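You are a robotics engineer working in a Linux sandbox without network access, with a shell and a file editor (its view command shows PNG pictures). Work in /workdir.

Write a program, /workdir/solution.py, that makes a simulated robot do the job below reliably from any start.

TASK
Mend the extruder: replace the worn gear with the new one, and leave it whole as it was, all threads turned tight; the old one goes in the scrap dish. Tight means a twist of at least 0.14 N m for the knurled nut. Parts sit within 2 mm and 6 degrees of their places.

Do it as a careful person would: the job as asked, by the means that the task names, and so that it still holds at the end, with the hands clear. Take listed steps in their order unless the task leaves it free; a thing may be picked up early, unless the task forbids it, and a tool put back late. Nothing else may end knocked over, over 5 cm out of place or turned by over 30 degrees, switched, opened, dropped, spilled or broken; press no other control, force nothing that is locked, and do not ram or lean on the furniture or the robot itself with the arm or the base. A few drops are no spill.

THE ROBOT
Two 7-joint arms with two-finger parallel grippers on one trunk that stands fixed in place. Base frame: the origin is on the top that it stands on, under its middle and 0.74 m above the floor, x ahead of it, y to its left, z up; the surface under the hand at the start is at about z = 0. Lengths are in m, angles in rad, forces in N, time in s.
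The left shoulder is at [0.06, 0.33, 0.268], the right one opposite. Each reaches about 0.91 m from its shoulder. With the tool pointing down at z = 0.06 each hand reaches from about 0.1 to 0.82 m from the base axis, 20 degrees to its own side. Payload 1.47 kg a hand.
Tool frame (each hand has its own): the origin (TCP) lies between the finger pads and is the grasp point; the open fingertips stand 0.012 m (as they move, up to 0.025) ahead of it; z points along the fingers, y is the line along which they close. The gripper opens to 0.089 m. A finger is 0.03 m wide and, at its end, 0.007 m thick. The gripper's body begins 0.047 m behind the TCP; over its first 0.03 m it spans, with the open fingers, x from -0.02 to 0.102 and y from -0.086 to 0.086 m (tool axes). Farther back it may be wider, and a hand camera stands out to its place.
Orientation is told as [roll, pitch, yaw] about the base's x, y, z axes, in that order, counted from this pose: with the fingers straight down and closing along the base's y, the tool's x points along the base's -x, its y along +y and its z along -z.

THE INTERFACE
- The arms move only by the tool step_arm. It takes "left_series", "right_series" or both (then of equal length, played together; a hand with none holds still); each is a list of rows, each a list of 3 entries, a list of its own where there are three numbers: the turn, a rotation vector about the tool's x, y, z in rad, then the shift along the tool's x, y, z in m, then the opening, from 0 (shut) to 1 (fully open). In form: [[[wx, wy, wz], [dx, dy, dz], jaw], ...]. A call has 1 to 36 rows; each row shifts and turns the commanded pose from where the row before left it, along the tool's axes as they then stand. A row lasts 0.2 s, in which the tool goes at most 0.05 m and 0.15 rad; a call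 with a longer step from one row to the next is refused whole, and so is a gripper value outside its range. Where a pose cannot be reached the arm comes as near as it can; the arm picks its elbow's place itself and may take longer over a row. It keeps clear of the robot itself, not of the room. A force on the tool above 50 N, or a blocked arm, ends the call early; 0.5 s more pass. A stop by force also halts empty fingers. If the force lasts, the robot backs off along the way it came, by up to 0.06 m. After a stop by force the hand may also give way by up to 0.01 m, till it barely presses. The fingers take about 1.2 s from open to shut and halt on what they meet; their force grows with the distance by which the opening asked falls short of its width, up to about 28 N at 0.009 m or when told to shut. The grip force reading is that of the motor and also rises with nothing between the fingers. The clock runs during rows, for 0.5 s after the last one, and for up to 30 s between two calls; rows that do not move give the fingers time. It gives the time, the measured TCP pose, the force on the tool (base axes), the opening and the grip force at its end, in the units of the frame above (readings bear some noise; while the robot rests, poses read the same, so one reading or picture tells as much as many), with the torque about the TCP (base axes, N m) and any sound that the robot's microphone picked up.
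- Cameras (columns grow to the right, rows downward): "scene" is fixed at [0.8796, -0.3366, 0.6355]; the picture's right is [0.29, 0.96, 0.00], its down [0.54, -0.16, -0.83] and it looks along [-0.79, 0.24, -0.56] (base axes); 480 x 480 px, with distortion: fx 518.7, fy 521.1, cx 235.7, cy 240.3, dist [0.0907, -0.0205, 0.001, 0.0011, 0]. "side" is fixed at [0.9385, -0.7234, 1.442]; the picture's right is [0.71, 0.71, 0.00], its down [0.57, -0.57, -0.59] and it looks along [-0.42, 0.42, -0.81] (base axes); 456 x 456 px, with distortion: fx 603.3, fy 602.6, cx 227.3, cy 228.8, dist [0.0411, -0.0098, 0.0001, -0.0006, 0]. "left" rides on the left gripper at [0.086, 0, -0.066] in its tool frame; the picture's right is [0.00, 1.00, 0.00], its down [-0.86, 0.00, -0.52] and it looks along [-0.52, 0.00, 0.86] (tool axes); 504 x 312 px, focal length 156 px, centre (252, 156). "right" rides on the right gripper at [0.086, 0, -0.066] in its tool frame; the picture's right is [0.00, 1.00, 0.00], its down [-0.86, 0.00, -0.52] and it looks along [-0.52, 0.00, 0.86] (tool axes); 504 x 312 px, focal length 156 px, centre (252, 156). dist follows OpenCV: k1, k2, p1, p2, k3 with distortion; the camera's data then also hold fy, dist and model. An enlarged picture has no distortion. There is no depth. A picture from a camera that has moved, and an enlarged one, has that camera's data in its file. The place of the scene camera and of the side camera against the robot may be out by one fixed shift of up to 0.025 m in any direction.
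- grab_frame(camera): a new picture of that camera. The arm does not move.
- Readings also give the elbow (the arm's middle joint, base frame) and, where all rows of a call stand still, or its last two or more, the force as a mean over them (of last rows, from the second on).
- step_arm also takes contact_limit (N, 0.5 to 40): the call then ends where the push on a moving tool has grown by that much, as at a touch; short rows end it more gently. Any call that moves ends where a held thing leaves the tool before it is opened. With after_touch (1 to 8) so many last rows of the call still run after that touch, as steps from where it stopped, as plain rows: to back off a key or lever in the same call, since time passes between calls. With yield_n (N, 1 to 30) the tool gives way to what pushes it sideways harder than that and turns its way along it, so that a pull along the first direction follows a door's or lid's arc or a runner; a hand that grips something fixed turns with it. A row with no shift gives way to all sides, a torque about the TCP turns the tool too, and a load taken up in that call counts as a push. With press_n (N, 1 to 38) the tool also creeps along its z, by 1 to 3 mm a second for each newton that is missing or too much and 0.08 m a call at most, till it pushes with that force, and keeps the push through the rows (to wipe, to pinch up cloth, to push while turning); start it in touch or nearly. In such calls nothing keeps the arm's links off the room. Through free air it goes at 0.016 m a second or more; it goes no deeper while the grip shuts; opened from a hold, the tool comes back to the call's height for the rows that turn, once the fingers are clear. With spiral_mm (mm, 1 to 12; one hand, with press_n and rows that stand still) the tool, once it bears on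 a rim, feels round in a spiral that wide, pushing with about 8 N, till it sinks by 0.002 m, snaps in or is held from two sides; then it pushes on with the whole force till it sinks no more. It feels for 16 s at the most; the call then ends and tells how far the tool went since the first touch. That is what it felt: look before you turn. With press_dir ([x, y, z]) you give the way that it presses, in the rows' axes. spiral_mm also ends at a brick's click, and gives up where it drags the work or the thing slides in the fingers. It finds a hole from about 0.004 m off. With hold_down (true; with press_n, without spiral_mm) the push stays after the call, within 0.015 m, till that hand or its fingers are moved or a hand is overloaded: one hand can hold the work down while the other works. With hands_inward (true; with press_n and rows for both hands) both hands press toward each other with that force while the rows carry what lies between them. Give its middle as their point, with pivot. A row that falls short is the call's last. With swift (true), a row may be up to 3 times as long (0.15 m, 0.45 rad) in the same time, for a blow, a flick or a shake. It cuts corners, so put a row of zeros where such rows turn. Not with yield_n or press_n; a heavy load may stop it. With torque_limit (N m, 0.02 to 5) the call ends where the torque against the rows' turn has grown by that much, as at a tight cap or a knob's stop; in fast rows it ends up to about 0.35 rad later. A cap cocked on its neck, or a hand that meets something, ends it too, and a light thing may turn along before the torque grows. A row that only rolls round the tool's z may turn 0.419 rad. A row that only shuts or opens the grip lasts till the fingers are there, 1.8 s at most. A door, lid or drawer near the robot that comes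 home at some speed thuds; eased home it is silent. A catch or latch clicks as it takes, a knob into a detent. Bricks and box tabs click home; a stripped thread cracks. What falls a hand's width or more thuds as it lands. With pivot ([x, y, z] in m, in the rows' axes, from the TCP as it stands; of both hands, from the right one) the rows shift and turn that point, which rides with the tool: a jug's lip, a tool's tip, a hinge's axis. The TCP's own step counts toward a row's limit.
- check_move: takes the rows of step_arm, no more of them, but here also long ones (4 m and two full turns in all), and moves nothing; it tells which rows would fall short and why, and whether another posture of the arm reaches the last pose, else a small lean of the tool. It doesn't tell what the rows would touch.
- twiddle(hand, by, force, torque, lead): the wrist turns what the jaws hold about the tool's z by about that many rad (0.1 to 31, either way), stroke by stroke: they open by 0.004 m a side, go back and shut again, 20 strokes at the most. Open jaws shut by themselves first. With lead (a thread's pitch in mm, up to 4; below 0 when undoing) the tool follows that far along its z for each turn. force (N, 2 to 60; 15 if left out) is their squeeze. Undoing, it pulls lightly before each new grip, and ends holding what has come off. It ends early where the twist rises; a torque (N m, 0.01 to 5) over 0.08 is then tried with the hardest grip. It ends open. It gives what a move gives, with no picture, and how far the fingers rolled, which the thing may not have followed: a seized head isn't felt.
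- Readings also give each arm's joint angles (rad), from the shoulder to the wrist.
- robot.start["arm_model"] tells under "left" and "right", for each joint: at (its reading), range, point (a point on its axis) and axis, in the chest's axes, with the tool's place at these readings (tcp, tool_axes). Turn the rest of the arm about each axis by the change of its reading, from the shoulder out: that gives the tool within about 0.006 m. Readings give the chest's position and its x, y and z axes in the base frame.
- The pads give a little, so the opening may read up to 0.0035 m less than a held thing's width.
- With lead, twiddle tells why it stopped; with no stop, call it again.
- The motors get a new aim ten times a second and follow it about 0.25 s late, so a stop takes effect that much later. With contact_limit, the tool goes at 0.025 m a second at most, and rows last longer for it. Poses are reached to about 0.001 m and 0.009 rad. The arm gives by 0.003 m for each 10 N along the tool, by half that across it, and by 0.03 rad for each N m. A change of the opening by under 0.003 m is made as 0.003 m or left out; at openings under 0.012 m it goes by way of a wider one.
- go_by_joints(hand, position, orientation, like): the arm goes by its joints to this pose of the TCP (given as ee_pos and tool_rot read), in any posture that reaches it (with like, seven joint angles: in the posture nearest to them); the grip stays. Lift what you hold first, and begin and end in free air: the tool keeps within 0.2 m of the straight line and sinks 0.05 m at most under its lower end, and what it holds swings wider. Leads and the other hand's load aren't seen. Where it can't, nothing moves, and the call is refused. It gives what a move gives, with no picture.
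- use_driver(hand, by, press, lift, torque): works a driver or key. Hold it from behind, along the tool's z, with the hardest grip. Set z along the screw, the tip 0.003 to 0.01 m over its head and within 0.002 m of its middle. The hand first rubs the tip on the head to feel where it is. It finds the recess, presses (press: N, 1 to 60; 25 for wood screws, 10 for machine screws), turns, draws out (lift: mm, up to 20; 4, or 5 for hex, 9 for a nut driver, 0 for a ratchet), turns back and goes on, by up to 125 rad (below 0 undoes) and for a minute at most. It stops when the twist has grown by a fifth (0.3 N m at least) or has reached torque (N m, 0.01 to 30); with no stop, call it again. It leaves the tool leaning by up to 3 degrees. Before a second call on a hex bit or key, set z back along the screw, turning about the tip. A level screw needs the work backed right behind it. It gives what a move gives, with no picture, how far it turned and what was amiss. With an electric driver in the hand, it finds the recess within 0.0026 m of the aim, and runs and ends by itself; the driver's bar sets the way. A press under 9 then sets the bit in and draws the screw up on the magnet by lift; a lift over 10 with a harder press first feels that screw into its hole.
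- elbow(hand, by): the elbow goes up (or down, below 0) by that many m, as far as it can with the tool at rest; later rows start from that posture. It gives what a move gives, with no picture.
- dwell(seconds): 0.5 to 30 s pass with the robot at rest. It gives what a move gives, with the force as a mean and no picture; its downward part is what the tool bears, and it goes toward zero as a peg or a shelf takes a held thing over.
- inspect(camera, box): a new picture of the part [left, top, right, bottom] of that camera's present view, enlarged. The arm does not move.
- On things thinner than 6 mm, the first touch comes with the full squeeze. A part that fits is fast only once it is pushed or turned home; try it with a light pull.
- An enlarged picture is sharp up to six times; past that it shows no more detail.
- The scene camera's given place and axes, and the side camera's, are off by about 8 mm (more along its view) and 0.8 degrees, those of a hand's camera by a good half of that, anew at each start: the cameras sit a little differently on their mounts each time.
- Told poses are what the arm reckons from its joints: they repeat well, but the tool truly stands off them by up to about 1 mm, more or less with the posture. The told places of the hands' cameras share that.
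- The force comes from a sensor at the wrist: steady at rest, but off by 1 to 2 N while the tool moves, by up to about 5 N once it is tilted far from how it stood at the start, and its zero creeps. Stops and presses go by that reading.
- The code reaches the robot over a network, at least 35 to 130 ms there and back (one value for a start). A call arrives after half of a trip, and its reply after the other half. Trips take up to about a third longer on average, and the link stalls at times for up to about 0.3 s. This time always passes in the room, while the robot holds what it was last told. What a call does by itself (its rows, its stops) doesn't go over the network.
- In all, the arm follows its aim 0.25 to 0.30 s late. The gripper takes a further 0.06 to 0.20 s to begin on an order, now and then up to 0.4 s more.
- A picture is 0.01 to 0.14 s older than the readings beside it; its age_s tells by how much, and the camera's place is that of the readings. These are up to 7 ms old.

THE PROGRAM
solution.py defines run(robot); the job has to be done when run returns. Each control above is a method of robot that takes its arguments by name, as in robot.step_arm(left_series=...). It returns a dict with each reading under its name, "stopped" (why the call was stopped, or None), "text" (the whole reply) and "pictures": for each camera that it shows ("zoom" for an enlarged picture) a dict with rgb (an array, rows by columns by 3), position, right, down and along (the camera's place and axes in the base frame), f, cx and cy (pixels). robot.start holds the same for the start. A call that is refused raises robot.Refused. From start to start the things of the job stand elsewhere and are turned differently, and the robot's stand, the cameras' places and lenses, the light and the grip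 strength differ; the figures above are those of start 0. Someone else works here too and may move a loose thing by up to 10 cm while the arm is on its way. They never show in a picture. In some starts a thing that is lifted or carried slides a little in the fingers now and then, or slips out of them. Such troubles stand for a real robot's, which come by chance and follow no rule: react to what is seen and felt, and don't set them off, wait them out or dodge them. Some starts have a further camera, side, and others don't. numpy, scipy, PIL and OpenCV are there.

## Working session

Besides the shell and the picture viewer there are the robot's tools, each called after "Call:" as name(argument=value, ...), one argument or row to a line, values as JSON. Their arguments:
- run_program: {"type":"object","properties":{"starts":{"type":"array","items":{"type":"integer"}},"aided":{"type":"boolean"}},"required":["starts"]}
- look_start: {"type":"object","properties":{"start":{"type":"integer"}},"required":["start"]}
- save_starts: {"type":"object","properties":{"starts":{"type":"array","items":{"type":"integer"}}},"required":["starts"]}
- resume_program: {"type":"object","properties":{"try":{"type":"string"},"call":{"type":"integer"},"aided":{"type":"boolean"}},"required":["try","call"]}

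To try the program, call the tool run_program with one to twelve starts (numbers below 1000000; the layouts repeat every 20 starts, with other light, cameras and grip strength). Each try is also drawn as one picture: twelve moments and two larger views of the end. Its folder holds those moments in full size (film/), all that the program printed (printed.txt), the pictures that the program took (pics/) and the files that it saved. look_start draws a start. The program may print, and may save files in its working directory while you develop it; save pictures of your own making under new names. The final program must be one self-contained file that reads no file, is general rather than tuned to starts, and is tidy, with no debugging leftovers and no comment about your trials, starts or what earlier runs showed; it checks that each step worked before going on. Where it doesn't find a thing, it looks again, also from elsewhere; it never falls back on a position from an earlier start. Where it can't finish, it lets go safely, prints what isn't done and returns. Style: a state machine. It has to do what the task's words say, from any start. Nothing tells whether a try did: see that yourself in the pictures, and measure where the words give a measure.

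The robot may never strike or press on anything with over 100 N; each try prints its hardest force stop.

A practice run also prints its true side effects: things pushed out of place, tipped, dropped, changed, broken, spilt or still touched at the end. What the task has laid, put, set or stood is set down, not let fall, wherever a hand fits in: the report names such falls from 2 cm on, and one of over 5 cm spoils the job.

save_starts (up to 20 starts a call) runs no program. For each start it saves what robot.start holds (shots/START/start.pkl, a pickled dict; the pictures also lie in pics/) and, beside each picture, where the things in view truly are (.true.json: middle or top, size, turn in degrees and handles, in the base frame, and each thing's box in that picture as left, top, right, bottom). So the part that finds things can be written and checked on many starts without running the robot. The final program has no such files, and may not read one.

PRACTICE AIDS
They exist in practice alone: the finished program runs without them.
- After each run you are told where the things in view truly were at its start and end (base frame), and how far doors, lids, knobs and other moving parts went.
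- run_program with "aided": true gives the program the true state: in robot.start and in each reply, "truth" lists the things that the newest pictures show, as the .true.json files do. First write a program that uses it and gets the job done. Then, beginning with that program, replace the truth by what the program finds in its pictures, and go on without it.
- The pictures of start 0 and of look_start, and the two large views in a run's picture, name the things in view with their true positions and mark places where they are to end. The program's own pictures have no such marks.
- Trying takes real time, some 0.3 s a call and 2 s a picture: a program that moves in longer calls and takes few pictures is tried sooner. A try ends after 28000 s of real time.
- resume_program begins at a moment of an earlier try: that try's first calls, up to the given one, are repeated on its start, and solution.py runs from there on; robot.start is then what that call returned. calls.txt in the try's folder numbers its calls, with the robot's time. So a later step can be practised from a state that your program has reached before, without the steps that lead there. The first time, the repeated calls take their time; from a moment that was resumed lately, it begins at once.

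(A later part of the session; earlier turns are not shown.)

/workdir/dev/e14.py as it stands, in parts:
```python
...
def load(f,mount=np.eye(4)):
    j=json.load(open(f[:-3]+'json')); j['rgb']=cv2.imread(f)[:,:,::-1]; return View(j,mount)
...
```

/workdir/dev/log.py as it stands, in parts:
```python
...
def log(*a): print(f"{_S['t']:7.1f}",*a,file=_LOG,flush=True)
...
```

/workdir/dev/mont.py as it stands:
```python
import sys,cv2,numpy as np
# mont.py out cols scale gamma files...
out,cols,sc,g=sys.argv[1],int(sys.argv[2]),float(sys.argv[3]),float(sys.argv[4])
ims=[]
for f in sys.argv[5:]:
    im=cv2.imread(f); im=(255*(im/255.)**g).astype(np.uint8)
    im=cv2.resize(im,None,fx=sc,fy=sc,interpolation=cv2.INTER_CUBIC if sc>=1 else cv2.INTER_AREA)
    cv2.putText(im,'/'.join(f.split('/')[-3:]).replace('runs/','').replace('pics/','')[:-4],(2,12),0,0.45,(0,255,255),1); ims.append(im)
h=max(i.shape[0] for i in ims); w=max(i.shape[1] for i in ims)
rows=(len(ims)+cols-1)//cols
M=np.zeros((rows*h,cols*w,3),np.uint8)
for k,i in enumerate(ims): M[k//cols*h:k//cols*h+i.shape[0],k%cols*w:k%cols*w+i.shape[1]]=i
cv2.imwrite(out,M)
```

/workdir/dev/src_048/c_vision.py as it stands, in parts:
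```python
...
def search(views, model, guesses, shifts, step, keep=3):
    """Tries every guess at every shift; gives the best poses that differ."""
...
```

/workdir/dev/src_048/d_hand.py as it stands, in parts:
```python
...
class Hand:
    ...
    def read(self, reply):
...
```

Call:
run_program(
  starts=[78,79,80,81,82,83,84,85,86,87,88,90],
)

```text
start 78: the program ran to its end; ended at 847 s after 577 calls; force stops 0; side effects: none; picture: runs/053_start78/film.png
truly, at the start (base frame, m): extruder middle [0.349, -0.217, 0.045], turned 86.0 degrees; new gear middle [0.324, -0.033, 0.015], turned -85.0 degrees; extruder cover middle [0.349, -0.213, 0.08], turned 86.0 degrees; knurled nut middle [0.346, -0.25, 0.09], turned 86.0 degrees; knurled nut middle [0.352, -0.176, 0.09], turned 86.0 degrees; worn gear middle [0.35, -0.207, 0.067], turned 86.0 degrees; scrap dish top [0.258, 0.046, 0.01], turned -38.0 degrees; scrap dish middle [0.258, 0.046, 0.017], turned 142.0 degrees; parts board middle [0.23, -0.007, 0.009], turned 97.0 degrees
truly, at the end (base frame, m): extruder middle [0.346, -0.217, 0.045], turned 84.0 degrees; new gear middle [0.347, -0.207, 0.067], turned -41.0 degrees; extruder cover middle [0.347, -0.212, 0.08], turned 85.0 degrees; knurled nut middle [0.343, -0.25, 0.09], turned 50.0 degrees; knurled nut middle [0.35, -0.176, 0.09], turned 166.0 degrees; worn gear middle [0.258, 0.046, 0.019], turned 102.0 degrees; scrap dish top [0.259, 0.046, 0.01], turned -38.0 degrees; scrap dish middle [0.259, 0.046, 0.017], turned 142.0 degrees; parts board middle [0.23, -0.007, 0.009], turned 97.0 degrees; orange t-shirt middle [0.285, 0.416, 0.026], its own corners (two of the hem, then the upper outer ends) [[0.374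, 0.369, 0.002], [0.257, 0.487, 0.002], [0.238, 0.465, 0.016], [0.308, 0.342, 0.001]], the middle of its top edge [0.177, 0.48, 0.008], 20% lying open
park_cover: the hand met something on its way down
park_cover: the cover has slipped out
park_cover: the cover does not stand between the fingers
park_cover: the cover lay hemmed in
The extruder is mended.

start 79: the program ran to its end; ended at 718 s after 524 calls; force stops 0; side effects: none; picture: runs/053_start79/film.png
truly, at the start (base frame, m): extruder middle [0.204, 0.028, 0.045], turned 29.0 degrees; new gear middle [0.353, 0.193, 0.015], turned -131.0 degrees; extruder cover middle [0.207, 0.03, 0.08], turned 29.0 degrees; knurled nut middle [0.175, 0.013, 0.09], turned 29.0 degrees; knurled nut middle [0.24, 0.048, 0.09], turned 29.0 degrees; worn gear middle [0.213, 0.033, 0.067], turned 29.0 degrees; scrap dish top [0.222, 0.21, 0.01], turned -94.0 degrees; parts board middle [0.278, 0.219, 0.009], turned 100.0 degrees; scrap dish middle [0.222, 0.21, 0.017], turned 86.0 degrees; orange t-shirt middle [0.285, 0.616, 0.026], its own corners (two of the hem, then the upper outer ends) [[0.374, 0.569, 0.002], [0.257, 0.687, 0.002], [0.238, 0.665, 0.016], [0.308, 0.542, 0.001]], the middle of its top edge [0.177, 0.68, 0.008], 20% lying open
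truly, at the end (base frame, m): extruder middle [0.203, 0.029, 0.045], turned 30.0 degrees; new gear middle [0.212, 0.034, 0.067], turned -158.0 degrees; extruder cover middle [0.207, 0.031, 0.08], turned 30.0 degrees; knurled nut middle [0.175, 0.012, 0.09], turned -2.0 degrees; knurled nut middle [0.239, 0.049, 0.09], turned 2.0 degrees; worn gear middle [0.222, 0.211, 0.019], turned -38.0 degrees; scrap dish top [0.222, 0.21, 0.01], turned -94.0 degrees; scrap dish middle [0.222, 0.21, 0.017], turned 86.0 degrees; parts board middle [0.278, 0.219, 0.009], turned 100.0 degrees; orange t-shirt middle [0.285, 0.616, 0.026], its own corners (two of the hem, then the upper outer ends) [[0.374, 0.569, 0.002], [0.257, 0.687, 0.002], [0.238, 0.665, 0.016], [0.308, 0.542, 0.001]], the middle of its top edge [0.177, 0.68, 0.008], 20% lying open
The extruder is mended.

start 80: the program ran to its end; ended at 2297 s after 1237 calls; force stops 0; side effects: none; picture: runs/053_start80/film.png
truly, at the start (base frame, m): extruder middle [0.271, -0.154, 0.045], turned 110.0 degrees; new gear middle [0.434, 0.092, 0.015], turned 76.0 degrees; extruder cover middle [0.269, -0.15, 0.08], turned 110.0 degrees; knurled nut middle [0.282, -0.185, 0.09], turned 110.0 degrees; knurled nut middle [0.256, -0.115, 0.09], turned 110.0 degrees; worn gear middle [0.267, -0.145, 0.067], turned 110.0 degrees; scrap dish top [0.332, 0.079, 0.01], turned 135.0 degrees; scrap dish middle [0.332, 0.079, 0.017], turned -45.0 degrees; parts board middle [0.409, 0.098, 0.009], turned 87.0 degrees
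truly, at the end (base frame, m): extruder middle [0.271, -0.155, 0.045], turned 108.0 degrees; new gear middle [0.268, -0.146, 0.067], turned -8.0 degrees; extruder cover middle [0.269, -0.151, 0.08], turned 108.0 degrees; knurled nut middle [0.281, -0.186, 0.09], turned -83.0 degrees; knurled nut middle [0.258, -0.116, 0.09], turned 97.0 degrees; worn gear middle [0.332, 0.079, 0.019], turned 176.0 degrees; scrap dish top [0.332, 0.079, 0.01], turned 135.0 degrees; scrap dish middle [0.332, 0.079, 0.017], turned -45.0 degrees; parts board middle [0.409, 0.098, 0.009], turned 87.0 degrees
park_cover: stopped in row 6 (left hand): the held thing left the tool; the commanded pose is now the measured one
park_cover: a finger met something beside the cover
park_cover: the cover lay hemmed in
fit_gear: the new gear does not stand between the fingers
fit_cover: the cover has slipped out
fit_cover: stopped in row 1 (left hand): the held thing left the tool; the commanded pose is now the measured one
fit_cover: the cover lay hemmed in
start_nut: the nut lay hemmed in
start_nut: the nut is not clearly seen standing
start_nut: the nut is not clearly seen standing
start_nut: stopped in row 3 (left hand): the held thing left the tool; the commanded pose is now the measured one
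start_nut: the nut lay hemmed in
The extruder is mended.

start 81: the program ran to its end; ended at 748 s after 553 calls; force stops 0; side effects: none; picture: runs/053_start81/film.png
truly, at the start (base frame, m): extruder middle [0.214, -0.116, 0.045], turned 52.0 degrees; new gear middle [0.313, 0.089, 0.015], turned 116.0 degrees; extruder cover middle [0.217, -0.113, 0.08], turned 52.0 degrees; knurled nut middle [0.194, -0.142, 0.09], turned 52.0 degrees; knurled nut middle [0.239, -0.084, 0.09], turned 52.0 degrees; worn gear middle [0.22, -0.108, 0.067], turned 52.0 degrees; scrap dish top [0.242, 0.044, 0.01], turned -54.0 degrees; scrap dish middle [0.242, 0.044, 0.017], turned 126.0 degrees; parts board middle [0.264, 0.064, 0.009], turned 116.0 degrees
truly, at the end (base frame, m): extruder middle [0.215, -0.115, 0.045], turned 51.0 degrees; new gear middle [0.221, -0.107, 0.067], turned -26.0 degrees; extruder cover middle [0.217, -0.112, 0.08], turned 51.0 degrees; knurled nut middle [0.194, -0.14, 0.09], turned 2.0 degrees; knurled nut middle [0.241, -0.083, 0.09], turned 171.0 degrees; worn gear middle [0.243, 0.044, 0.019], turned -176.0 degrees; scrap dish top [0.242, 0.044, 0.01], turned -54.0 degrees; scrap dish middle [0.242, 0.044, 0.017], turned 126.0 degrees; parts board middle [0.264, 0.064, 0.009], turned 116.0 degrees
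park_nut: the hand met something on its way down
park_cover: the hand met something on its way down
The extruder is mended.

start 82: the program ran to its end; ended at 753 s after 524 calls; force stops 0; side effects: none; picture: runs/053_start82/film.png
truly, at the start (base frame, m): extruder middle [0.281, -0.217, 0.045], turned 120.0 degrees; new gear middle [0.33, 0.055, 0.015], turned -75.0 degrees; extruder cover middle [0.279, -0.214, 0.08], turned 120.0 degrees; knurled nut middle [0.297, -0.246, 0.09], turned 120.0 degrees; knurled nut middle [0.26, -0.182, 0.09], turned 120.0 degrees; worn gear middle [0.276, -0.209, 0.067], turned 120.0 degrees; scrap dish top [0.258, 0.008, 0.01], turned 8.0 degrees; scrap dish middle [0.258, 0.008, 0.017], turned -172.0 degrees; parts board middle [0.303, 0.05, 0.009], turned 103.0 degrees
truly, at the end (base frame, m): extruder middle [0.28, -0.218, 0.045], turned 119.0 degrees; new gear middle [0.276, -0.209, 0.067], turned -136.0 degrees; extruder cover middle [0.278, -0.215, 0.08], turned 119.0 degrees; knurled nut middle [0.296, -0.247, 0.09], turned -43.0 degrees; knurled nut middle [0.261, -0.182, 0.09], turned 84.0 degrees; worn gear middle [0.258, 0.007, 0.019], turned 150.0 degrees; scrap dish top [0.258, 0.008, 0.01], turned 8.0 degrees; scrap dish middle [0.258, 0.008, 0.017], turned -172.0 degrees; parts board middle [0.303, 0.05, 0.009], turned 103.0 degrees
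The extruder is mended.

start 83: the program ran to its end; ended at 719 s after 510 calls; force stops 0; side effects: none; picture: runs/053_start83/film.png
truly, at the start (base frame, m): extruder middle [0.381, -0.181, 0.045], turned 105.0 degrees; new gear middle [0.389, 0.016, 0.015], turned -85.0 degrees; extruder cover middle [0.38, -0.177, 0.08], turned 105.0 degrees; knurled nut middle [0.389, -0.212, 0.09], turned 105.0 degrees; knurled nut middle [0.37, -0.141, 0.09], turned 105.0 degrees; worn gear middle [0.378, -0.171, 0.067], turned 105.0 degrees; scrap dish top [0.264, 0.047, 0.01], turned -112.0 degrees; parts board middle [0.305, 0.03, 0.009], turned 68.0 degrees; scrap dish middle [0.264, 0.047, 0.017], turned 68.0 degrees
truly, at the end (base frame, m): extruder middle [0.379, -0.181, 0.045], turned 106.0 degrees; new gear middle [0.377, -0.171, 0.067], turned -29.0 degrees; extruder cover middle [0.378, -0.177, 0.08], turned 106.0 degrees; knurled nut middle [0.388, -0.212, 0.09], turned 174.0 degrees; knurled nut middle [0.368, -0.141, 0.09], turned -152.0 degrees; worn gear middle [0.264, 0.047, 0.019], turned 29.0 degrees; scrap dish top [0.264, 0.047, 0.01], turned -112.0 degrees; scrap dish middle [0.264, 0.047, 0.017], turned 68.0 degrees; parts board middle [0.305, 0.03, 0.009], turned 68.0 degrees; orange t-shirt middle [0.285, 0.466, 0.026], its own corners (two of the hem, then the upper outer ends) [[0.374, 0.419, 0.002], [0.257, 0.537, 0.002], [0.238, 0.515, 0.016], [0.307, 0.392, 0.001]], the middle of its top edge [0.177, 0.53, 0.008], 20% lying open
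The extruder is mended.

start 84: the program ran to its end; ended at 785 s after 568 calls; force stops 0; side effects: none; picture: runs/053_start84/film.png
truly, at the start (base frame, m): extruder middle [0.363, -0.018, 0.045], turned 176.0 degrees; new gear middle [0.307, 0.195, 0.009], turned 108.0 degrees; extruder cover middle [0.359, -0.018, 0.08], turned 176.0 degrees; knurled nut middle [0.396, -0.02, 0.09], turned 176.0 degrees; knurled nut middle [0.322, -0.015, 0.09], turned 176.0 degrees; worn gear middle [0.353, -0.017, 0.067], turned 176.0 degrees; scrap dish top [0.196, 0.153, 0.01], turned -81.0 degrees; parts board middle [0.209, 0.195, 0.009], turned 135.0 degrees; scrap dish middle [0.196, 0.153, 0.017], turned 99.0 degrees
truly, at the end (base frame, m): extruder middle [0.362, -0.019, 0.045], turned 178.0 degrees; new gear middle [0.352, -0.019, 0.067], turned 46.0 degrees; extruder cover middle [0.358, -0.019, 0.08], turned 178.0 degrees; knurled nut middle [0.395, -0.021, 0.09], turned -132.0 degrees; knurled nut middle [0.321, -0.018, 0.09], turned 73.0 degrees; worn gear middle [0.198, 0.154, 0.019], turned 143.0 degrees; scrap dish top [0.196, 0.153, 0.01], turned -81.0 degrees; scrap dish middle [0.196, 0.153, 0.017], turned 99.0 degrees; parts board middle [0.209, 0.195, 0.009], turned 135.0 degrees
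fit_cover: the cover did not lie well in the fingers
start_nut: the nut does not stand between the fingers
The extruder is mended.

start 85: the program ran to its end; ended at 729 s after 526 calls; force stops 0; side effects: none; picture: runs/053_start85/film.png
truly, at the start (base frame, m): extruder middle [0.262, -0.18, 0.045], turned 39.0 degrees; new gear middle [0.301, 0.044, 0.015], turned -18.0 degrees; extruder cover middle [0.265, -0.177, 0.08], turned 39.0 degrees; knurled nut middle [0.236, -0.2, 0.09], turned 39.0 degrees; knurled nut middle [0.293, -0.154, 0.09], turned 39.0 degrees; worn gear middle [0.269, -0.173, 0.067], turned 39.0 degrees; scrap dish top [0.212, 0.022, 0.01], turned 148.0 degrees; parts board middle [0.239, 0.011, 0.009], turned 114.0 degrees; scrap dish middle [0.212, 0.022, 0.017], turned -32.0 degrees
truly, at the end (base frame, m): extruder middle [0.262, -0.178, 0.045], turned 40.0 degrees; new gear middle [0.269, -0.172, 0.067], turned -12.0 degrees; extruder cover middle [0.264, -0.176, 0.08], turned 41.0 degrees; knurled nut middle [0.236, -0.2, 0.09], turned 135.0 degrees; knurled nut middle [0.293, -0.152, 0.09], turned 21.0 degrees; worn gear middle [0.212, 0.022, 0.019], turned 117.0 degrees; scrap dish top [0.212, 0.022, 0.01], turned 148.0 degrees; scrap dish middle [0.212, 0.022, 0.017], turned -32.0 degrees; parts board middle [0.239, 0.011, 0.009], turned 114.0 degrees
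The extruder is mended.

start 86: the program ran to its end; ended at 1047 s after 1017 calls; force stops 0; side effects: none; picture: runs/053_start86/film.png
truly, at the start (base frame, m): extruder middle [0.267, -0.045, 0.045], turned -179.0 degrees; new gear middle [0.353, 0.145, 0.01], turned 147.0 degrees; extruder cover middle [0.263, -0.045, 0.08], turned -179.0 degrees; knurled nut middle [0.3, -0.045, 0.09], turned -179.0 degrees; knurled nut middle [0.226, -0.046, 0.09], turned -179.0 degrees; worn gear middle [0.257, -0.046, 0.067], turned -179.0 degrees; scrap dish top [0.168, 0.084, 0.009], turned 33.0 degrees; parts board middle [0.246, 0.15, 0.009], turned 93.0 degrees; scrap dish middle [0.168, 0.083, 0.016], turned -147.0 degrees
truly, at the end (base frame, m): extruder middle [0.268, -0.048, 0.045], turned -177.0 degrees; new gear middle [0.271, 0.046, 0.009], turned 25.0 degrees; extruder cover middle [0.33, -0.199, 0.004], turned -148.0 degrees; knurled nut middle [0.366, -0.119, 0.007], turned -45.0 degrees; knurled nut middle [0.335, 0.055, 0.007], turned -33.0 degrees; worn gear middle [0.169, 0.082, 0.018], turned -102.0 degrees; scrap dish top [0.168, 0.085, 0.009], turned 33.0 degrees; scrap dish middle [0.169, 0.084, 0.016], turned -147.0 degrees; parts board middle [0.246, 0.15, 0.009], turned 93.0 degrees; orange t-shirt middle [0.235, 0.566, 0.026], its own corners (two of the hem, then the upper outer ends) [[0.324, 0.519, 0.002], [0.207, 0.637, 0.002], [0.188, 0.615, 0.016], [0.258, 0.492, 0.001]], the middle of its top edge [0.127, 0.63, 0.008], 20% lying open
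fit_gear: the new gear did not lie well in the fingers
fit_gear: the new gear does not find its way on
fit_gear: the new gear does not find its way on
fit_gear: the new gear does not find its way on
fit_gear: the new gear does not find its way on
fit_gear: the new gear does not find its way on
fit_gear: the new gear sticks 2 mm over its seat
fit_gear: the new gear sticks 2 mm over its seat
fit_gear: the new gear does not find its way on
fit_gear: the new gear sticks 2 mm over its seat
fit_gear: the new gear sticks 2 mm over its seat
fit_gear: the new gear does not find its way on
fit_gear: the new gear does not find its way on
fit_gear: the new gear sticks 2 mm over its seat
Not done: fitting the new gear, putting the cover back, putting the nuts back, tightening the nuts, the last check

start 87: the program ran to its end; ended at 737 s after 540 calls; force stops 0; side effects: none; picture: runs/053_start87/film.png
truly, at the start (base frame, m): extruder middle [0.423, -0.081, 0.045], turned 111.0 degrees; new gear middle [0.384, 0.174, 0.015], turned 91.0 degrees; extruder cover middle [0.421, -0.077, 0.08], turned 111.0 degrees; knurled nut middle [0.434, -0.112, 0.09], turned 111.0 degrees; knurled nut middle [0.408, -0.042, 0.09], turned 111.0 degrees; worn gear middle [0.419, -0.071, 0.067], turned 111.0 degrees; scrap dish top [0.238, 0.119, 0.01], turned -123.0 degrees; parts board middle [0.329, 0.174, 0.009], turned 91.0 degrees; scrap dish middle [0.238, 0.119, 0.017], turned 57.0 degrees
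truly, at the end (base frame, m): extruder middle [0.42, -0.082, 0.045], turned 111.0 degrees; new gear middle [0.417, -0.072, 0.067], turned 147.0 degrees; extruder cover middle [0.419, -0.078, 0.08], turned 112.0 degrees; knurled nut middle [0.432, -0.112, 0.09], turned 73.0 degrees; knurled nut middle [0.405, -0.043, 0.09], turned 165.0 degrees; worn gear middle [0.236, 0.117, 0.019], turned 108.0 degrees; scrap dish top [0.238, 0.119, 0.01], turned -123.0 degrees; scrap dish middle [0.238, 0.119, 0.017], turned 57.0 degrees; orange t-shirt middle [0.335, 0.566, 0.026], its own corners (two of the hem, then the upper outer ends) [[0.424, 0.519, 0.002], [0.307, 0.637, 0.002], [0.288, 0.615, 0.016], [0.358, 0.492, 0.001]], the middle of its top edge [0.227, 0.63, 0.008], 20% lying open; parts board middle [0.329, 0.174, 0.009], turned 91.0 degrees
start_nut: the nut does not stand between the fingers
The extruder is mended.

start 88: the program ran to its end; ended at 954 s after 687 calls; force stops 0; side effects: none; picture: runs/053_start88/film.png
truly, at the start (base frame, m): extruder middle [0.356, -0.181, 0.045], turned 61.0 degrees; new gear middle [0.444, 0.119, 0.015], turned -150.0 degrees; extruder cover middle [0.357, -0.178, 0.08], turned 61.0 degrees; knurled nut middle [0.34, -0.21, 0.09], turned 61.0 degrees; knurled nut middle [0.375, -0.145, 0.09], turned 61.0 degrees; worn gear middle [0.36, -0.172, 0.067], turned 61.0 degrees; scrap dish top [0.329, 0.038, 0.01], turned 84.0 degrees; scrap dish middle [0.329, 0.038, 0.017], turned -96.0 degrees; parts board middle [0.361, 0.097, 0.009], turned 108.0 degrees
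truly, at the end (base frame, m): extruder middle [0.354, -0.176, 0.045], turned 59.0 degrees; new gear middle [0.359, -0.167, 0.067], turned 119.0 degrees; extruder cover middle [0.356, -0.173, 0.08], turned 58.0 degrees; knurled nut middle [0.337, -0.204, 0.09], turned -5.0 degrees; knurled nut middle [0.376, -0.141, 0.09], turned 78.0 degrees; worn gear middle [0.328, 0.038, 0.019], turned 140.0 degrees; scrap dish top [0.329, 0.038, 0.01], turned 84.0 degrees; scrap dish middle [0.329, 0.038, 0.017], turned -96.0 degrees; parts board middle [0.361, 0.097, 0.009], turned 108.0 degrees
park_cover: stopped in row 1 (left hand): the held thing left the tool; the commanded pose is now the measured one
park_cover: the cover does not stand between the fingers
park_cover: the cover does not come free
park_cover: the cover does not stand between the fingers
park_cover: the cover does not stand between the fingers
park_cover: the cover does not stand between the fingers
park_cover: the cover does not stand between the fingers
The extruder is mended.

start 90: the program ran to its end; ended at 756 s after 535 calls; force stops 0; side effects: none; picture: runs/053_start90/film.png
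truly, at the start (base frame, m): extruder middle [0.4, -0.118, 0.045], turned 32.0 degrees; new gear middle [0.407, 0.12, 0.015], turned 144.0 degrees; extruder cover middle [0.403, -0.116, 0.08], turned 32.0 degrees; knurled nut middle [0.372, -0.136, 0.09], turned 32.0 degrees; knurled nut middle [0.435, -0.097, 0.09], turned 32.0 degrees; worn gear middle [0.408, -0.113, 0.067], turned 32.0 degrees; scrap dish top [0.282, 0.12, 0.009], turned 134.0 degrees; parts board middle [0.33, 0.077, 0.009], turned 118.0 degrees; scrap dish middle [0.282, 0.121, 0.016], turned -46.0 degrees
truly, at the end (base frame, m): extruder middle [0.398, -0.12, 0.045], turned 35.0 degrees; new gear middle [0.406, -0.114, 0.067], turned 122.0 degrees; extruder cover middle [0.401, -0.117, 0.08], turned 36.0 degrees; knurled nut middle [0.371, -0.139, 0.09], turned 155.0 degrees; knurled nut middle [0.431, -0.096, 0.09], turned 28.0 degrees; worn gear middle [0.278, 0.145, 0.015], turned 85.0 degrees; scrap dish top [0.284, 0.128, 0.009], turned 125.0 degrees; scrap dish middle [0.284, 0.128, 0.016], turned -55.0 degrees; parts board middle [0.331, 0.077, 0.009], turned 118.0 degrees; orange t-shirt middle [0.335, 0.516, 0.026], its own corners (two of the hem, then the upper outer ends) [[0.424, 0.469, 0.002], [0.307, 0.587, 0.002], [0.288, 0.565, 0.016], [0.358, 0.442, 0.001]], the middle of its top edge [0.227, 0.58, 0.008], 20% lying open
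park_nut: stopped in row 27 (right hand): the held thing left the tool; the commanded pose is now the measured one
park_nut: the nut does not stand between the fingers
The extruder is mended.
```

```bash
cd /workdir; R=runs/053_start86; grep -n "calibrated\|accept extruder\|TROUBLE\|THREAD_ON\|caught\|accept worn" $R/log.txt | sed 's/  */ /g' | cut -c1-130 | head -60
```

```text
39: 31.9 calibrated [ -2.05 -2.23 -14.21] [ 0.0047 0.0088 -0.0013] [262.09 -46.21 83.33] yaw 1.3 tilt [ 0.1 -0.2] misfit 0.71
218: 321.1 accept worn gear v52 True q0.85 [258.86 -49.36 75.63] yaw 3.1 tilt [0.5 0. ]
223: 326.6 accept worn gear v53 True q0.81 [258.44 -49.58 75.31] yaw 3.1 tilt [0.3 0.1]
285: 434.0 accept extruder v81 True q0.63 [264.26 -49.35 83.87] yaw -176.8 tilt [0. 0.]
295: 454.0 TROUBLE fit_gear Trouble('the new gear did not lie well in the fingers')
313: 476.2 accept extruder v88 True q0.65 [264.36 -49. 83.87] yaw -176.8 tilt [0. 0.]
315: 476.2 THREAD_ON [258.37 -49.34 74.87]
373: 516.3 TROUBLE fit_gear Trouble('the new gear does not find its way on')
378: 519.4 accept extruder v107 True q0.64 [264.14 -49.1 83.87] yaw -176.7 tilt [0. 0.]
380: 519.4 THREAD_ON [258.15 -49.45 74.87]
440: 559.5 TROUBLE fit_gear Trouble('the new gear does not find its way on')
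445: 563.5 accept extruder v127 True q0.58 [264.13 -49.2 83.87] yaw -176.7 tilt [0. 0.]
447: 563.5 THREAD_ON [258.14 -49.55 74.87]
511: 604.5 TROUBLE fit_gear Trouble('the new gear does not find its way on')
516: 607.5 accept extruder v149 True q0.64 [264.01 -49.33 83.87] yaw -176.8 tilt [0. 0.]
518: 607.5 THREAD_ON [258.02 -49.67 74.87]
578: 647.4 TROUBLE fit_gear Trouble('the new gear does not find its way on')
583: 651.2 accept extruder v169 True q0.67 [264.08 -49.35 83.87] yaw -176.8 tilt [0. 0.]
585: 651.2 THREAD_ON [258.09 -49.68 74.87]
645: 690.5 TROUBLE fit_gear Trouble('the new gear does not find its way on')
650: 693.8 accept extruder v189 True q0.70 [264.17 -49.49 83.87] yaw -176.8 tilt [0. 0.]
652: 693.8 THREAD_ON [258.18 -49.82 74.87]
693: 721.6 caught at 11.9
706: 734.6 TROUBLE fit_gear Trouble('the new gear sticks 2 mm over its seat')
711: 738.4 accept extruder v203 True q0.60 [263.59 -49.13 83.87] yaw -176.8 tilt [0. 0.]
713: 738.4 THREAD_ON [257.59 -49.46 74.87]
750: 763.4 caught at 12.07
763: 776.9 TROUBLE fit_gear Trouble('the new gear sticks 2 mm over its seat')
768: 780.7 accept extruder v215 True q0.67 [262.96 -49.57 83.87] yaw -176.6 tilt [0. 0.]
770: 780.7 THREAD_ON [256.97 -49.92 74.87]
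832: 822.0 TROUBLE fit_gear Trouble('the new gear does not find its way on')
837: 825.1 accept extruder v236 True q0.66 [263.61 -49.35 83.87] yaw -176.8 tilt [0. 0.]
839: 825.1 THREAD_ON [257.62 -49.69 74.87]
895: 861.7 caught at 12.26
908: 875.5 TROUBLE fit_gear Trouble('the new gear sticks 2 mm over its seat')
913: 879.3 accept extruder v256 True q0.67 [263.76 -49.71 83.87] yaw -176.7 tilt [0. 0.]
915: 879.3 THREAD_ON [257.77 -50.06 74.87]
924: 886.5 caught at 11.73
937: 899.9 TROUBLE fit_gear Trouble('the new gear sticks 2 mm over its seat')
942: 903.8 accept extruder v260 True q0.67 [263.1 -48.95 83.87] yaw -176.5 tilt [0. 0.]
944: 903.8 THREAD_ON [257.11 -49.31 74.87]
1006: 944.8 TROUBLE fit_gear Trouble('the new gear does not find its way on')
1011: 948.0 accept extruder v281 True q0.64 [263.23 -49.5 83.87] yaw -176.8 tilt [0. 0.]
1013: 948.0 THREAD_ON [257.24 -49.84 74.87]
1073: 986.8 TROUBLE fit_gear Trouble('the new gear does not find its way on')
1078: 990.0 accept extruder v301 True q0.71 [263.31 -49.23 83.87] yaw -176.6 tilt [0. 0.]
1080: 990.0 THREAD_ON [257.32 -49.58 74.87]
1119: 1015.8 caught at 12.5
1132: 1029.3 TROUBLE fit_gear Trouble('the new gear sticks 2 mm over its seat')
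```

```bash
cd /workdir && R=runs/053_start86; sed -n '314,373p;680,706p;915,937p' $R/log.txt | sed 's/  */ /g; s/q3 [-0-9.]* ex[-0-9.]* //; s/stopped in row/r/; s/(.* hand)://; s/grip new gear/G/' | cut -c1-120; python3 dev/mont.py dev/m.png 3 0.8 0.8 $R/v/0087.png $R/v/0088.png $R/v/0090.png $R/v/0202.png $R/v/0203.png $R/v/0053.png
```

```text
 476.2 G v89 True q0.77 [ 0.81 0.01 -17.69] yaw -0.3 tilt [0. 0.4] | at [201.98 -52.26 125.57]
 476.2 THREAD_ON [258.37 -49.34 74.87]
 477.4 . r [260.9 -48.6 147. ] y-3.09 wr-0.94 F [-0.3 0.2 0.1] Tz 0.0 w 0.034 
 479.5 . r [259.4 -49.5 111. ] y-3.09 wr-0.93 F [-0.3 0.2 -0.1] Tz 0.02 w 0.034 
 479.5 AIM [258.37 -49.34 90.87]
 480.6 . r [259.7 -49.1 109.1] y-3.08 wr-0.94 F [0.1 0.9 1.7] Tz 0.01 w 0.034 
 480.6 G v90 True q0.77 [ 0.75 0. -17.65] yaw -0.4 tilt [-0. 0.5] | at [257.68 -49.93 89.74]
 481.7 . r [259.7 -48.9 109.5] y-3.09 wr-0.93 F [-0.2 0.1 0. ] Tz 0.02 w 0.034 
 481.7 G v91 True q0.74 [ 0.79 0.01 -17.67] yaw -0.3 tilt [0.1 0.5] | at [257.46 -49.78 89.85]
 482.8 . r [261. -48.6 110.4] y-3.09 wr-0.93 F [-0.2 0. 0.1] Tz 0.02 w 0.034 
 482.8 G v92 True q0.70 [ 0.71 -0. -17.59] yaw -0.3 tilt [0.1 0.4] | at [258.84 -49.26 91.04]
 484.4 . r [261. -48.5 108.7] y-3.09 wr-0.93 F [-0.2 -0.1 0.2] Tz 0.02 w 0.034 r 4  FORCE 
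 485.2 . r [260.8 -48.7 110.3] y-3.09 wr-0.93 F [-0.1 0. 0.3] Tz 0.02 w 0.034 
 485.2 AIM [259.17 -49.34 90.87]
 486.3 . r [260. -48.9 108.8] y-3.08 wr-0.93 F [0.9 0.5 1.1] Tz 0.01 w 0.034 
 486.3 G v93 True q0.77 [ 0.69 -0. -17.58] yaw -0.3 tilt [0. 0.4] | at [257.75 -49.6 89.88]
 487.4 . r [261.4 -48.9 109.7] y-3.09 wr-0.93 F [-0.3 0.1 0. ] Tz 0.01 w 0.034 
 487.4 G v94 True q0.75 [ 0.78 -0. -17.66] yaw -0.3 tilt [-0. 0.4] | at [259.14 -49.55 89.97]
 488.9 . r [261.1 -48.8 108.8] y-3.09 wr-0.93 F [-0.5 -0.2 0.6] Tz 0.02 w 0.034 r 4  FORCE 
 489.7 . r [261.1 -48.6 109.8] y-3.09 wr-0.93 F [-0.2 0. 0. ] Tz 0.01 w 0.034 
 489.7 AIM [258.77 -48.64 90.87]
 490.7 . r [260. -47.9 109.6] y-3.09 wr-0.94 F [0.7 0.1 2.3] Tz 0.0 w 0.034 
 490.7 G v95 True q0.76 [ 0.64 0.01 -17.53] yaw -0.2 tilt [0.1 0.3] | at [257.57 -48.53 90.1 ]
 491.9 . r [260.7 -49.1 109.7] y-3.08 wr-0.93 F [-0.2 0. 0.1] Tz 0.02 w 0.034 
 491.9 G v96 True q0.75 [ 0.72 -0. -17.6 ] yaw -0.4 tilt [0. 0.4] | at [258.78 -49.74 90.3 ]
 493.0 . r [260.5 -47.5 110.1] y-3.09 wr-0.94 F [-0.2 0. 0.1] Tz 0.01 w 0.034 
 493.0 G v97 True q0.75 [ 0.77 0.01 -17.65] yaw -0.3 tilt [0. 0.3] | at [258.17 -48.34 90.75]
 494.4 . r [260.4 -47.5 109.5] y-3.09 wr-0.94 F [0. 0. 0.3] Tz 0.02 w 0.034 r 4  FORCE 
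 495.2 . r [260.4 -47.5 109.5] y-3.09 wr-0.94 F [-0.1 0. 0.1] Tz 0.02 w 0.034 
 495.2 AIM [257.97 -48.64 90.87]
 496.2 . r [259.1 -48. 109.3] y-3.08 wr-0.93 F [-0.1 0.2 0.5] Tz 0.0 w 0.034 
 496.2 G v98 True q0.80 [ 0.71 0.01 -17.6 ] yaw -0.3 tilt [0. 0.4] | at [256.86 -48.65 90.01]
 497.3 . r [260. -48.5 110.2] y-3.09 wr-0.94 F [0. 0.1 0.1] Tz 0.02 w 0.034 
 497.3 G v99 True q0.76 [ 0.76 -0. -17.64] yaw -0.3 tilt [0. 0.3] | at [257.46 -49.38 90.64]
 498.5 . r [260.1 -47.4 110. ] y-3.09 wr-0.94 F [-0.2 0. 0.1] Tz 0.02 w 0.034 
 498.5 G v100 True q0.78 [ 0.84 0.01 -17.72] yaw -0.3 tilt [0. 0.4] | at [258.1 -48.3 90.59]
 500.0 . r [260.3 -47.2 109.5] y-3.09 wr-0.93 F [-0.4 -0.1 0.7] Tz 0.02 w 0.034 r 4  FORCE 
 500.8 . r [260. -48.3 110.4] y-3.09 wr-0.93 F [-0.1 -0.1 0. ] Tz 0.02 w 0.034 
 500.8 AIM [257.57 -49.34 90.87]
 501.8 . r [259.2 -48.3 109.3] y-3.08 wr-0.93 F [0.7 0.6 2.6] Tz 0.01 w 0.034 
 501.8 G v101 True q0.79 [ 0.75 -0. -17.63] yaw -0.3 tilt [0. 0.4] | at [257.18 -48.89 90.02]
 502.9 . r [259.6 -49. 109.5] y-3.09 wr-0.93 F [ 1.7 -0.5 0.6] Tz 0.01 w 0.034 
 502.9 G v102 True q0.77 [ 0.66 -0. -17.56] yaw -0.3 tilt [0. 0.4] | at [257.62 -49.33 89.79]
 504.3 . r [259.8 -49.2 109.3] y-3.09 wr-0.93 F [0.7 0.2 0.8] Tz 0.01 w 0.034 r 4  FORCE 
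 505.9 . r [259.5 -49.4 109.9] y-3.09 wr-0.93 F [-0.1 0. 0. ] Tz 0.01 w 0.034 
 505.9 AIM [257.97 -50.03 90.87]
 506.9 . r [259.8 -49.7 109.3] y-3.09 wr-0.93 F [0.4 1.4 1.4] Tz 0.02 w 0.034 
 506.9 G v103 True q0.76 [ 0.78 -0. -17.67] yaw -0.4 tilt [0. 0.4] | at [257.77 -50.13 90.02]
 508.4 . r [260. -49.9 109.1] y-3.09 wr-0.93 F [0.7 1.4 1. ] Tz 0.01 w 0.034 r 4  FORCE 
 510.0 . r [259.1 -49.5 110. ] y-3.08 wr-0.92 F [-0.1 0. -0.2] Tz 0.01 w 0.034 
 510.0 AIM [258.77 -50.03 90.87]
 511.8 . r [259.3 -49.6 108.9] y-3.09 wr-0.94 F [0.8 2.1 2.1] Tz 0.01 w 0.034 
 511.8 G v104 True q0.77 [ 0.82 -0.01 -17.7 ] yaw -0.4 tilt [0. 0.5] | at [257.62 -50.38 89.45]
 512.9 . r [260.1 -49.6 109.5] y-3.09 wr-0.93 F [0. 0.3 0.4] Tz 0.03 w 0.034 
 512.9 G v105 True q0.75 [ 0.68 0. -17.56] yaw -0.4 tilt [0.1 0.5] | at [257.86 -50.7 90. ]
 514.0 . r [260.8 -48.7 110.5] y-3.08 wr-0.92 F [-0.3 0.2 0.1] Tz 0.0 w 0.034 
 514.0 G v106 True q0.70 [ 0.74 -0. -17.63] yaw -0.4 tilt [0.1 0.4] | at [258.65 -49.73 90.78]
 515.5 . r [261. -49.1 108.4] y-3.08 wr-0.92 F [-0.3 0.2 -0.1] Tz 0.02 w 0.034 r 4  FORCE 
 516.3 . r [261.1 -49. 110.4] y-3.08 wr-0.92 F [-0.1 -0.1 0. ] Tz 0.01 w 0.034 
 516.3 TROUBLE fit_gear Trouble('the new gear does not find its way on')
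 713.5 . r [261.6 -50.5 109.4] y-3.09 wr-0.85 F [-0.4 -0.1 0.1] Tz 0.01 w 0.0337 r 3  FORCE 
 714.3 . r [261.6 -50.4 109.4] y-3.09 wr-0.85 F [-0.4 0. 0. ] Tz 0.02 w 0.0337 
 714.3 AIM [258.98 -49.82 90.87]
 715.3 . r [259.6 -49.4 109.5] y-3.09 wr-0.87 F [-0.2 0. -0.1] Tz 0.01 w 0.0337 
 715.3 G v200 True q0.76 [ 0.77 0. -17.61] yaw -0.7 tilt [0.4 0.5] | at [257.47 -49.98 89.72]
 716.4 . r [261.3 -49.3 110. ] y-3.09 wr-0.86 F [-0.3 0. -0.2] Tz 0.01 w 0.0337 
 716.4 G v201 True q0.77 [ 0.73 0.01 -17.56] yaw -0.7 tilt [0.4 0.5] | at [258.81 -50.04 90.65]
 718.1 . r [261.3 -49. 108.4] y-3.09 wr-0.86 F [-0.7 0.4 -0.3] Tz 0.01 w 0.0337 r 5  FORCE 
 718.9 . r [260.8 -49.8 110.3] y-3.09 wr-0.86 F [-0.3 0. -0.1] Tz 0.02 w 0.0337 
 718.9 AIM [258.58 -49.13 90.87]
 719.9 . r [260.6 -48.4 109.1] y-3.09 wr-0.86 F [ 0. -0.7 1.4] Tz 0.02 w 0.0337 
 719.9 G v202 True q0.78 [ 0.81 0.01 -17.64] yaw -0.6 tilt [0.4 0.4] | at [258.34 -49.06 89.49]
 721.6 . r [260.6 -48.7 104.4] y-3.09 wr-0.86 F [ 0.4 -0.1 0. ] Tz 0.01 w 0.0337 
 721.6 caught at 11.9
 723.7 . r [260.4 -48.9 94.3] y-3.09 wr-0.86 F [ 0.2 -0.1 0.5] Tz 0.02 w 0.0337 r 7  FORCE 
 724.5 . r [260.4 -48.9 94.3] y-3.13 wr-0.91 F [ 2.3 -1. 0. ] Tz 0.02 w 0.0337 
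 725.6 . r [260.5 -49. 94.3] y-3.13 wr-0.91 F [ 0.2 -0.2 0.4] Tz 0.01 w 0.0337 r 2  FORCE 
 726.4 . r [260.4 -49. 94.3] y3.10 wr-0.96 F [ 2.4 -1.2 -0.1] Tz 0.02 w 0.0337 
 727.5 . r [260.5 -49. 94.3] y3.10 wr-0.95 F [ 0.1 -0.3 0.4] Tz 0.02 w 0.0337 r 2  FORCE 
 728.4 . r [260.4 -49. 94.3] y-3.13 wr-0.91 F [ 2.1 -1. -0.1] Tz 0.01 w 0.0337 
 729.6 . r [260.4 -48.9 94.3] y-3.13 wr-0.91 F [-0.1 -0.5 0.6] Tz 0.02 w 0.0337 r 2  FORCE 
 730.4 . r [260.4 -48.8 94.3] y-3.09 wr-0.86 F [-0.3 -0.1 0.3] Tz 0.01 w 0.0337 
 731.6 . r [260.5 -48.7 94.3] y-3.09 wr-0.86 F [-0.5 -0.2 0.4] Tz 0.01 w 0.0337 r 2  FORCE 
 732.4 . r [260.3 -49. 94.4] y-3.13 wr-0.91 F [ 2.4 0.1 -0.4] Tz 0.0 w 0.0337 
 733.8 . r [260.4 -48.9 94.3] y-3.13 wr-0.91 F [ 0. -0.4 0.5] Tz 0.02 w 0.0337 r 2  FORCE 
 734.6 . r [260.4 -48.9 94.3] y3.10 wr-0.96 F [ 2.1 -1.5 0.1] Tz 0.02 w 0.0337 
 734.6 TROUBLE fit_gear Trouble('the new gear sticks 2 mm over its seat')
 879.3 THREAD_ON [257.77 -50.06 74.87]
 880.6 . r [261.3 -49. 146.5] y-3.09 wr-0.82 F [-0.2 -0.4 -0.2] Tz 0.01 w 0.0337 
 882.6 . r [257.9 -50.5 110.9] y-3.09 wr-0.82 F [-0.2 -0.4 -0.2] Tz 0.03 w 0.0337 
 882.6 AIM [257.77 -50.06 90.87]
 883.6 . r [259.5 -49.2 109.5] y-3.09 wr-0.82 F [-0.5 -0.7 1.8] Tz 0.02 w 0.0337 
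 883.6 G v258 True q0.75 [ 0.74 0.01 -17.53] yaw -0.8 tilt [0.7 0.3] | at [256.95 -49.9 90.01]
 884.8 . r [260.3 -49.1 109.9] y-3.09 wr-0.82 F [-0.2 -0.6 -0.2] Tz 0.02 w 0.0337 
 884.8 G v259 True q0.75 [ 0.83 -0. -17.62] yaw -0.8 tilt [0.6 0.3] | at [257.8 -49.72 90.28]
 886.5 . r [260.4 -49.3 104.2] y-3.09 wr-0.82 F [-0.1 -0.4 -0.1] Tz 0.01 w 0.0337 
 886.5 caught at 11.73
 888.6 . r [260.2 -49.2 94.4] y-3.09 wr-0.83 F [0.3 0.1 0.3] Tz 0.01 w 0.0337 r 7  FORCE 
 889.5 . r [260.1 -49.2 94.4] y-3.13 wr-0.87 F [-0.1 -0.2 0.3] Tz 0.02 w 0.0337 
 890.6 . r [260.1 -49.2 94.4] y-3.13 wr-0.87 F [-0.1 -0.6 0.5] Tz 0.02 w 0.0337 r 2  FORCE 
 891.5 . r [260.2 -49.5 94.6] y3.10 wr-0.92 F [0.4 0.1 0.1] Tz 0.02 w 0.0337 
 892.9 . r [260.2 -49.4 94.4] y3.10 wr-0.92 F [-0.3 -0.3 0.7] Tz 0.02 w 0.0337 r 3  FORCE 
 893.7 . r [260.3 -49.4 94.4] y-3.13 wr-0.87 F [ 0.1 -0.3 0.1] Tz 0.02 w 0.0337 
 895.0 . r [260.2 -49.3 94.4] y-3.13 wr-0.87 F [ 0.3 -0.2 0.3] Tz 0.02 w 0.0337 r 2  FORCE 
 895.8 . r [260.2 -49.4 94.6] y-3.09 wr-0.83 F [ 1.2 1.9 -0.8] Tz 0.01 w 0.0337 
 897.2 . r [260.3 -49.3 94.4] y-3.09 wr-0.83 F [0.2 0.4 0.5] Tz 0.02 w 0.0337 r 3  FORCE 
 898.1 . r [260.2 -49.4 94.4] y-3.13 wr-0.87 F [ 0. -0.2 0.3] Tz 0.02 w 0.0337 
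 899.1 . r [260.5 -49. 94.4] y-3.13 wr-0.87 F [ 0.1 -2.6 8.4] Tz 0.03 w 0.0337 
 899.9 . r [260.6 -49. 94.4] y3.10 wr-0.92 F [-1.9 -2.2 9.2] Tz 0.04 w 0.0337 
 899.9 TROUBLE fit_gear Trouble('the new gear sticks 2 mm over its seat')
```

View /workdir/dev/m.png

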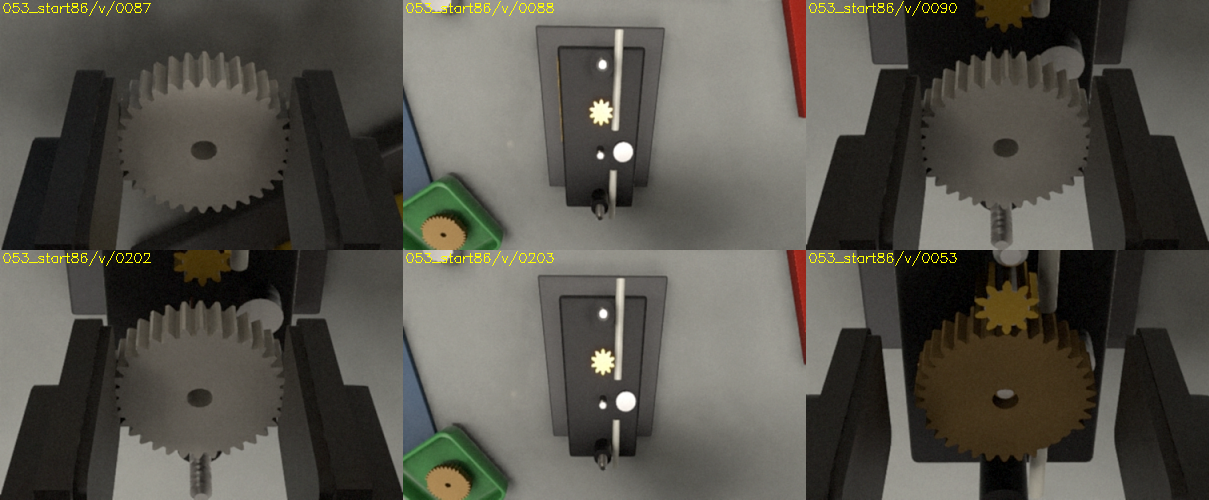

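```bash
cd /workdir && cat > dev/e19.py <<'E'
import re,glob,numpy as np,pickle,sys
sys.path.insert(0,'/workdir/dev')
from scipy.spatial.transform import Rotation
np.set_printoptions(precision=2,suppress=True)
for run in sorted(glob.glob('runs/053_*')+glob.glob('runs/048_*')):
    L=open(run+'/log.txt').read().split('\n'); D=[];cal=''
    for i,l in enumerate(L):
        if 'calibrated' in l: cal=l.split('calibrated')[1].split(']')[0]+']'
        m=re.search(r'(?:grip|accept) [a-z ]+ v(\d+) ',l)
        p=re.search(r'\. ([lr]) \[\s*([-\d.]+)\s+([-\d.]+)\s+([-\d.]+)\s*\]',L[i-1])
        if m and p:
            d=pickle.load(open(f'{run}/v/{int(m[1]):04d}.pkl','rb'))
            Rc=np.stack([d['right'],d['down'],d['along']],1)
            Rt=Rc@(Rotation.from_rotvec([0,-.5443,0])*Rotation.from_rotvec([0,0,np.pi/2])).as_matrix().T
            D.append(Rt.T@(d['position']*1000-np.array(list(map(float,p.groups()[1:]))))); side=p[1]
    D=np.array(D); print(run[5:],side,len(D),np.median(D,0),np.median(abs(D-np.median(D,0)),0),cal)
E
python3 dev/e19.py
```

```text
048_start54 l 80 [ 86.31   0.13 -65.36] [0.48 0.34 0.13]  [-1.52  2.26 -2.75]
048_start55 r 100 [ 86.41   0.21 -65.95] [0.33 0.22 0.12]  [-0.08  1.01 -6.34]
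048_start56 l 85 [ 86.73  -0.24 -65.5 ] [0.24 0.42 0.14]  [ 1.3   0.26 -4.01]
048_start57 l 86 [ 86.28   0.14 -65.31] [0.34 0.4  0.12]  [-1.66 -1.76 -4.19]
048_start58 l 89 [ 86.66  -0.12 -65.46] [0.33 0.39 0.19]  [-0.45 -2.7   0.32]
048_start59 r 82 [ 86.41  -0.   -65.92] [0.32 0.24 0.14]  [ 2.52  3.25 -3.37]
048_start62 l 83 [ 86.36  -0.22 -65.34] [0.42 0.46 0.15]  [-2.7   1.61  5.84]
048_start63 r 84 [ 86.46   0.08 -65.86] [0.24 0.27 0.13]  [1.2  0.18 3.91]
048_start65 l 94 [ 86.37  -0.14 -65.57] [0.38 0.27 0.14]  [ 1.63 -1.92 -4.72]
048_start66 r 94 [ 86.49  -0.23 -65.99] [0.23 0.24 0.12]  [-4.06 -0.46 -0.27]
048_start71 l 85 [ 86.26  -0.37 -65.33] [0.46 0.4  0.14]  [-0.05  2.67  5.78]
048_start72 r 86 [ 86.59  -0.1  -65.91] [0.25 0.27 0.14]  [-5.47  0.71  1.99]
053_start78 r 83 [ 86.33  -0.12 -65.91] [0.28 0.2  0.11]  [-2.62 -2.76 -6.1 ]
053_start79 r 85 [ 86.65   0.04 -65.95] [0.22 0.18 0.12]  [-1.37  0.28  4.35]
053_start80 l 149 [ 86.59   0.18 -65.22] [0.53 0.36 0.14]  [-2.29  5.95 -4.92]
053_start81 l 89 [ 86.86   0.1  -65.36] [0.41 0.33 0.16]  [-2.36  2.78  3.58]
053_start82 l 84 [ 86.21  -0.08 -65.33] [0.26 0.57 0.15]  [ 0.17  2.41 -1.53]
053_start83 r 82 [ 86.32   0.04 -66.03] [0.21 0.28 0.13]  [2.23 1.18 5.22]
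053_start84 r 89 [ 86.8   -0.12 -65.87] [0.39 0.31 0.16]  [ 3.05 -2.84  3.06]
053_start85 l 85 [ 86.47  -0.01 -65.43] [0.42 0.38 0.14]  [-1.32 -3.56 -1.87]
053_start86 r 262 [ 84.92   0.43 -63.67] [0.12 0.12 0.11]  [ -2.05  -2.23 -14.21]
053_start87 r 88 [ 86.59  -0.07 -65.91] [0.26 0.27 0.13]  [-4.15  4.66  3.04]
053_start88 l 96 [ 86.21  -0.07 -65.32] [0.42 0.39 0.11]  [ 2.73 -1.65 12.47]
053_start90 r 84 [ 86.27  -0.05 -65.95] [0.39 0.24 0.12]  [-6.33 -1.41  2.56]
```

```bash
cd /workdir && cat > dev/e20.py <<'E'
import re,glob,numpy as np,pickle,sys
from scipy.spatial.transform import Rotation
np.set_printoptions(precision=2,suppress=True)
run='runs/'+sys.argv[1]
L=open(run+'/log.txt').read().split('\n'); k=0
for i,l in enumerate(L):
    m=re.search(r'(?:grip|accept|detect) [a-zA-Z ]+ v(\d+) ',l)
    p=re.search(r'\. ([lr]) \[\s*([-\d.]+)\s+([-\d.]+)\s+([-\d.]+)\s*\]',L[i-1])
    if m and p:
        d=pickle.load(open(f'{run}/v/{int(m[1]):04d}.pkl','rb'))
        Rc=np.stack([d['right'],d['down'],d['along']],1)
        Rt=Rc@(Rotation.from_rotvec([0,-.5443,0])*Rotation.from_rotvec([0,0,np.pi/2])).as_matrix().T
        k+=1
        if k%4==1 and k<110: print(l.split()[0],m[1],Rt.T@(d['position']*1000-np.array(list(map(float,p.groups()[1:])))))
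E
python3 dev/e20.py 053_start86; grep "detect COVER" runs/053_start86/log.txt | head -9 | sed 's/  */ /g'
```

```text
13.3 5 [ 85.44   0.36 -63.78]
22.2 9 [ 84.66  -0.01 -63.37]
31.9 13 [ 85.31  -0.55 -63.65]
58.3 20 [ 85.53   0.66 -63.71]
103.0 24 [ 85.27   0.44 -63.96]
157.6 28 [ 85.59   0.27 -63.74]
177.0 32 [ 84.82  -0.38 -63.73]
204.9 36 [ 85.39   0.1  -63.84]
243.7 40 [ 85.66   0.57 -63.52]
285.1 44 [ 85.06   0.46 -63.74]
303.9 48 [ 84.7    0.68 -63.66]
326.6 53 [ 84.78   0.46 -63.98]
364.0 65 [ 85.15   0.25 -64.04]
406.0 78 [ 85.33  -0.4  -63.77]
447.9 83 [ 84.94   0.13 -63.57]
472.9 87 [ 84.52   0.04 -63.83]
482.8 92 [ 84.86   0.4  -63.72]
491.9 96 [ 85.03   0.42 -63.7 ]
498.5 100 [ 85.07   0.68 -63.81]
511.8 104 [ 85.21   0.68 -63.77]
524.5 109 [ 85.07   0.06 -63.82]
534.1 113 [ 84.92   0.31 -63.96]
540.9 117 [ 84.72   0.3  -63.77]
549.6 121 [ 84.88   0.41 -63.63]
556.2 125 [ 84.96   0.46 -63.79]
569.1 130 [ 84.9    0.55 -63.61]
575.8 134 [ 84.84   0.61 -63.69]
584.6 138 [ 84.77   0.35 -63.7 ]
 13.3 detect COVER v5 q0.83 [259.44 -36.56 72.82] yaw 0.8 tilt [-0.5 -0.2]
 15.9 detect COVER v6 q0.73 [257.3 -43.58 70.72] yaw 1.0 tilt [-0.1 -0.6]
 18.2 detect COVER v7 q0.79 [251.81 -44.57 72.13] yaw 1.0 tilt [0.6 0. ]
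 20.8 detect COVER v8 q0.79 [256.96 -54.67 73.12] yaw 1.5 tilt [-0.1 -0.8]
 22.2 detect COVER v9 q0.80 [254.93 -57.1 76.54] yaw 1.1 tilt [ 0.3 -0.2]
 25.2 detect COVER v10 q0.84 [266.98 -54.83 72.89] yaw 0.6 tilt [0.8 0.1]
 27.2 detect COVER v11 q0.70 [266.62 -48.93 70.32] yaw 1.9 tilt [-2.1 3.7]
 29.5 detect COVER v12 q0.77 [272.65 -52.62 76.33] yaw 0.7 tilt [ 0.3 -0.7]
 31.9 detect COVER v13 q0.78 [271.56 -44.94 72.86] yaw 1.0 tilt [0.1 0.6]
```

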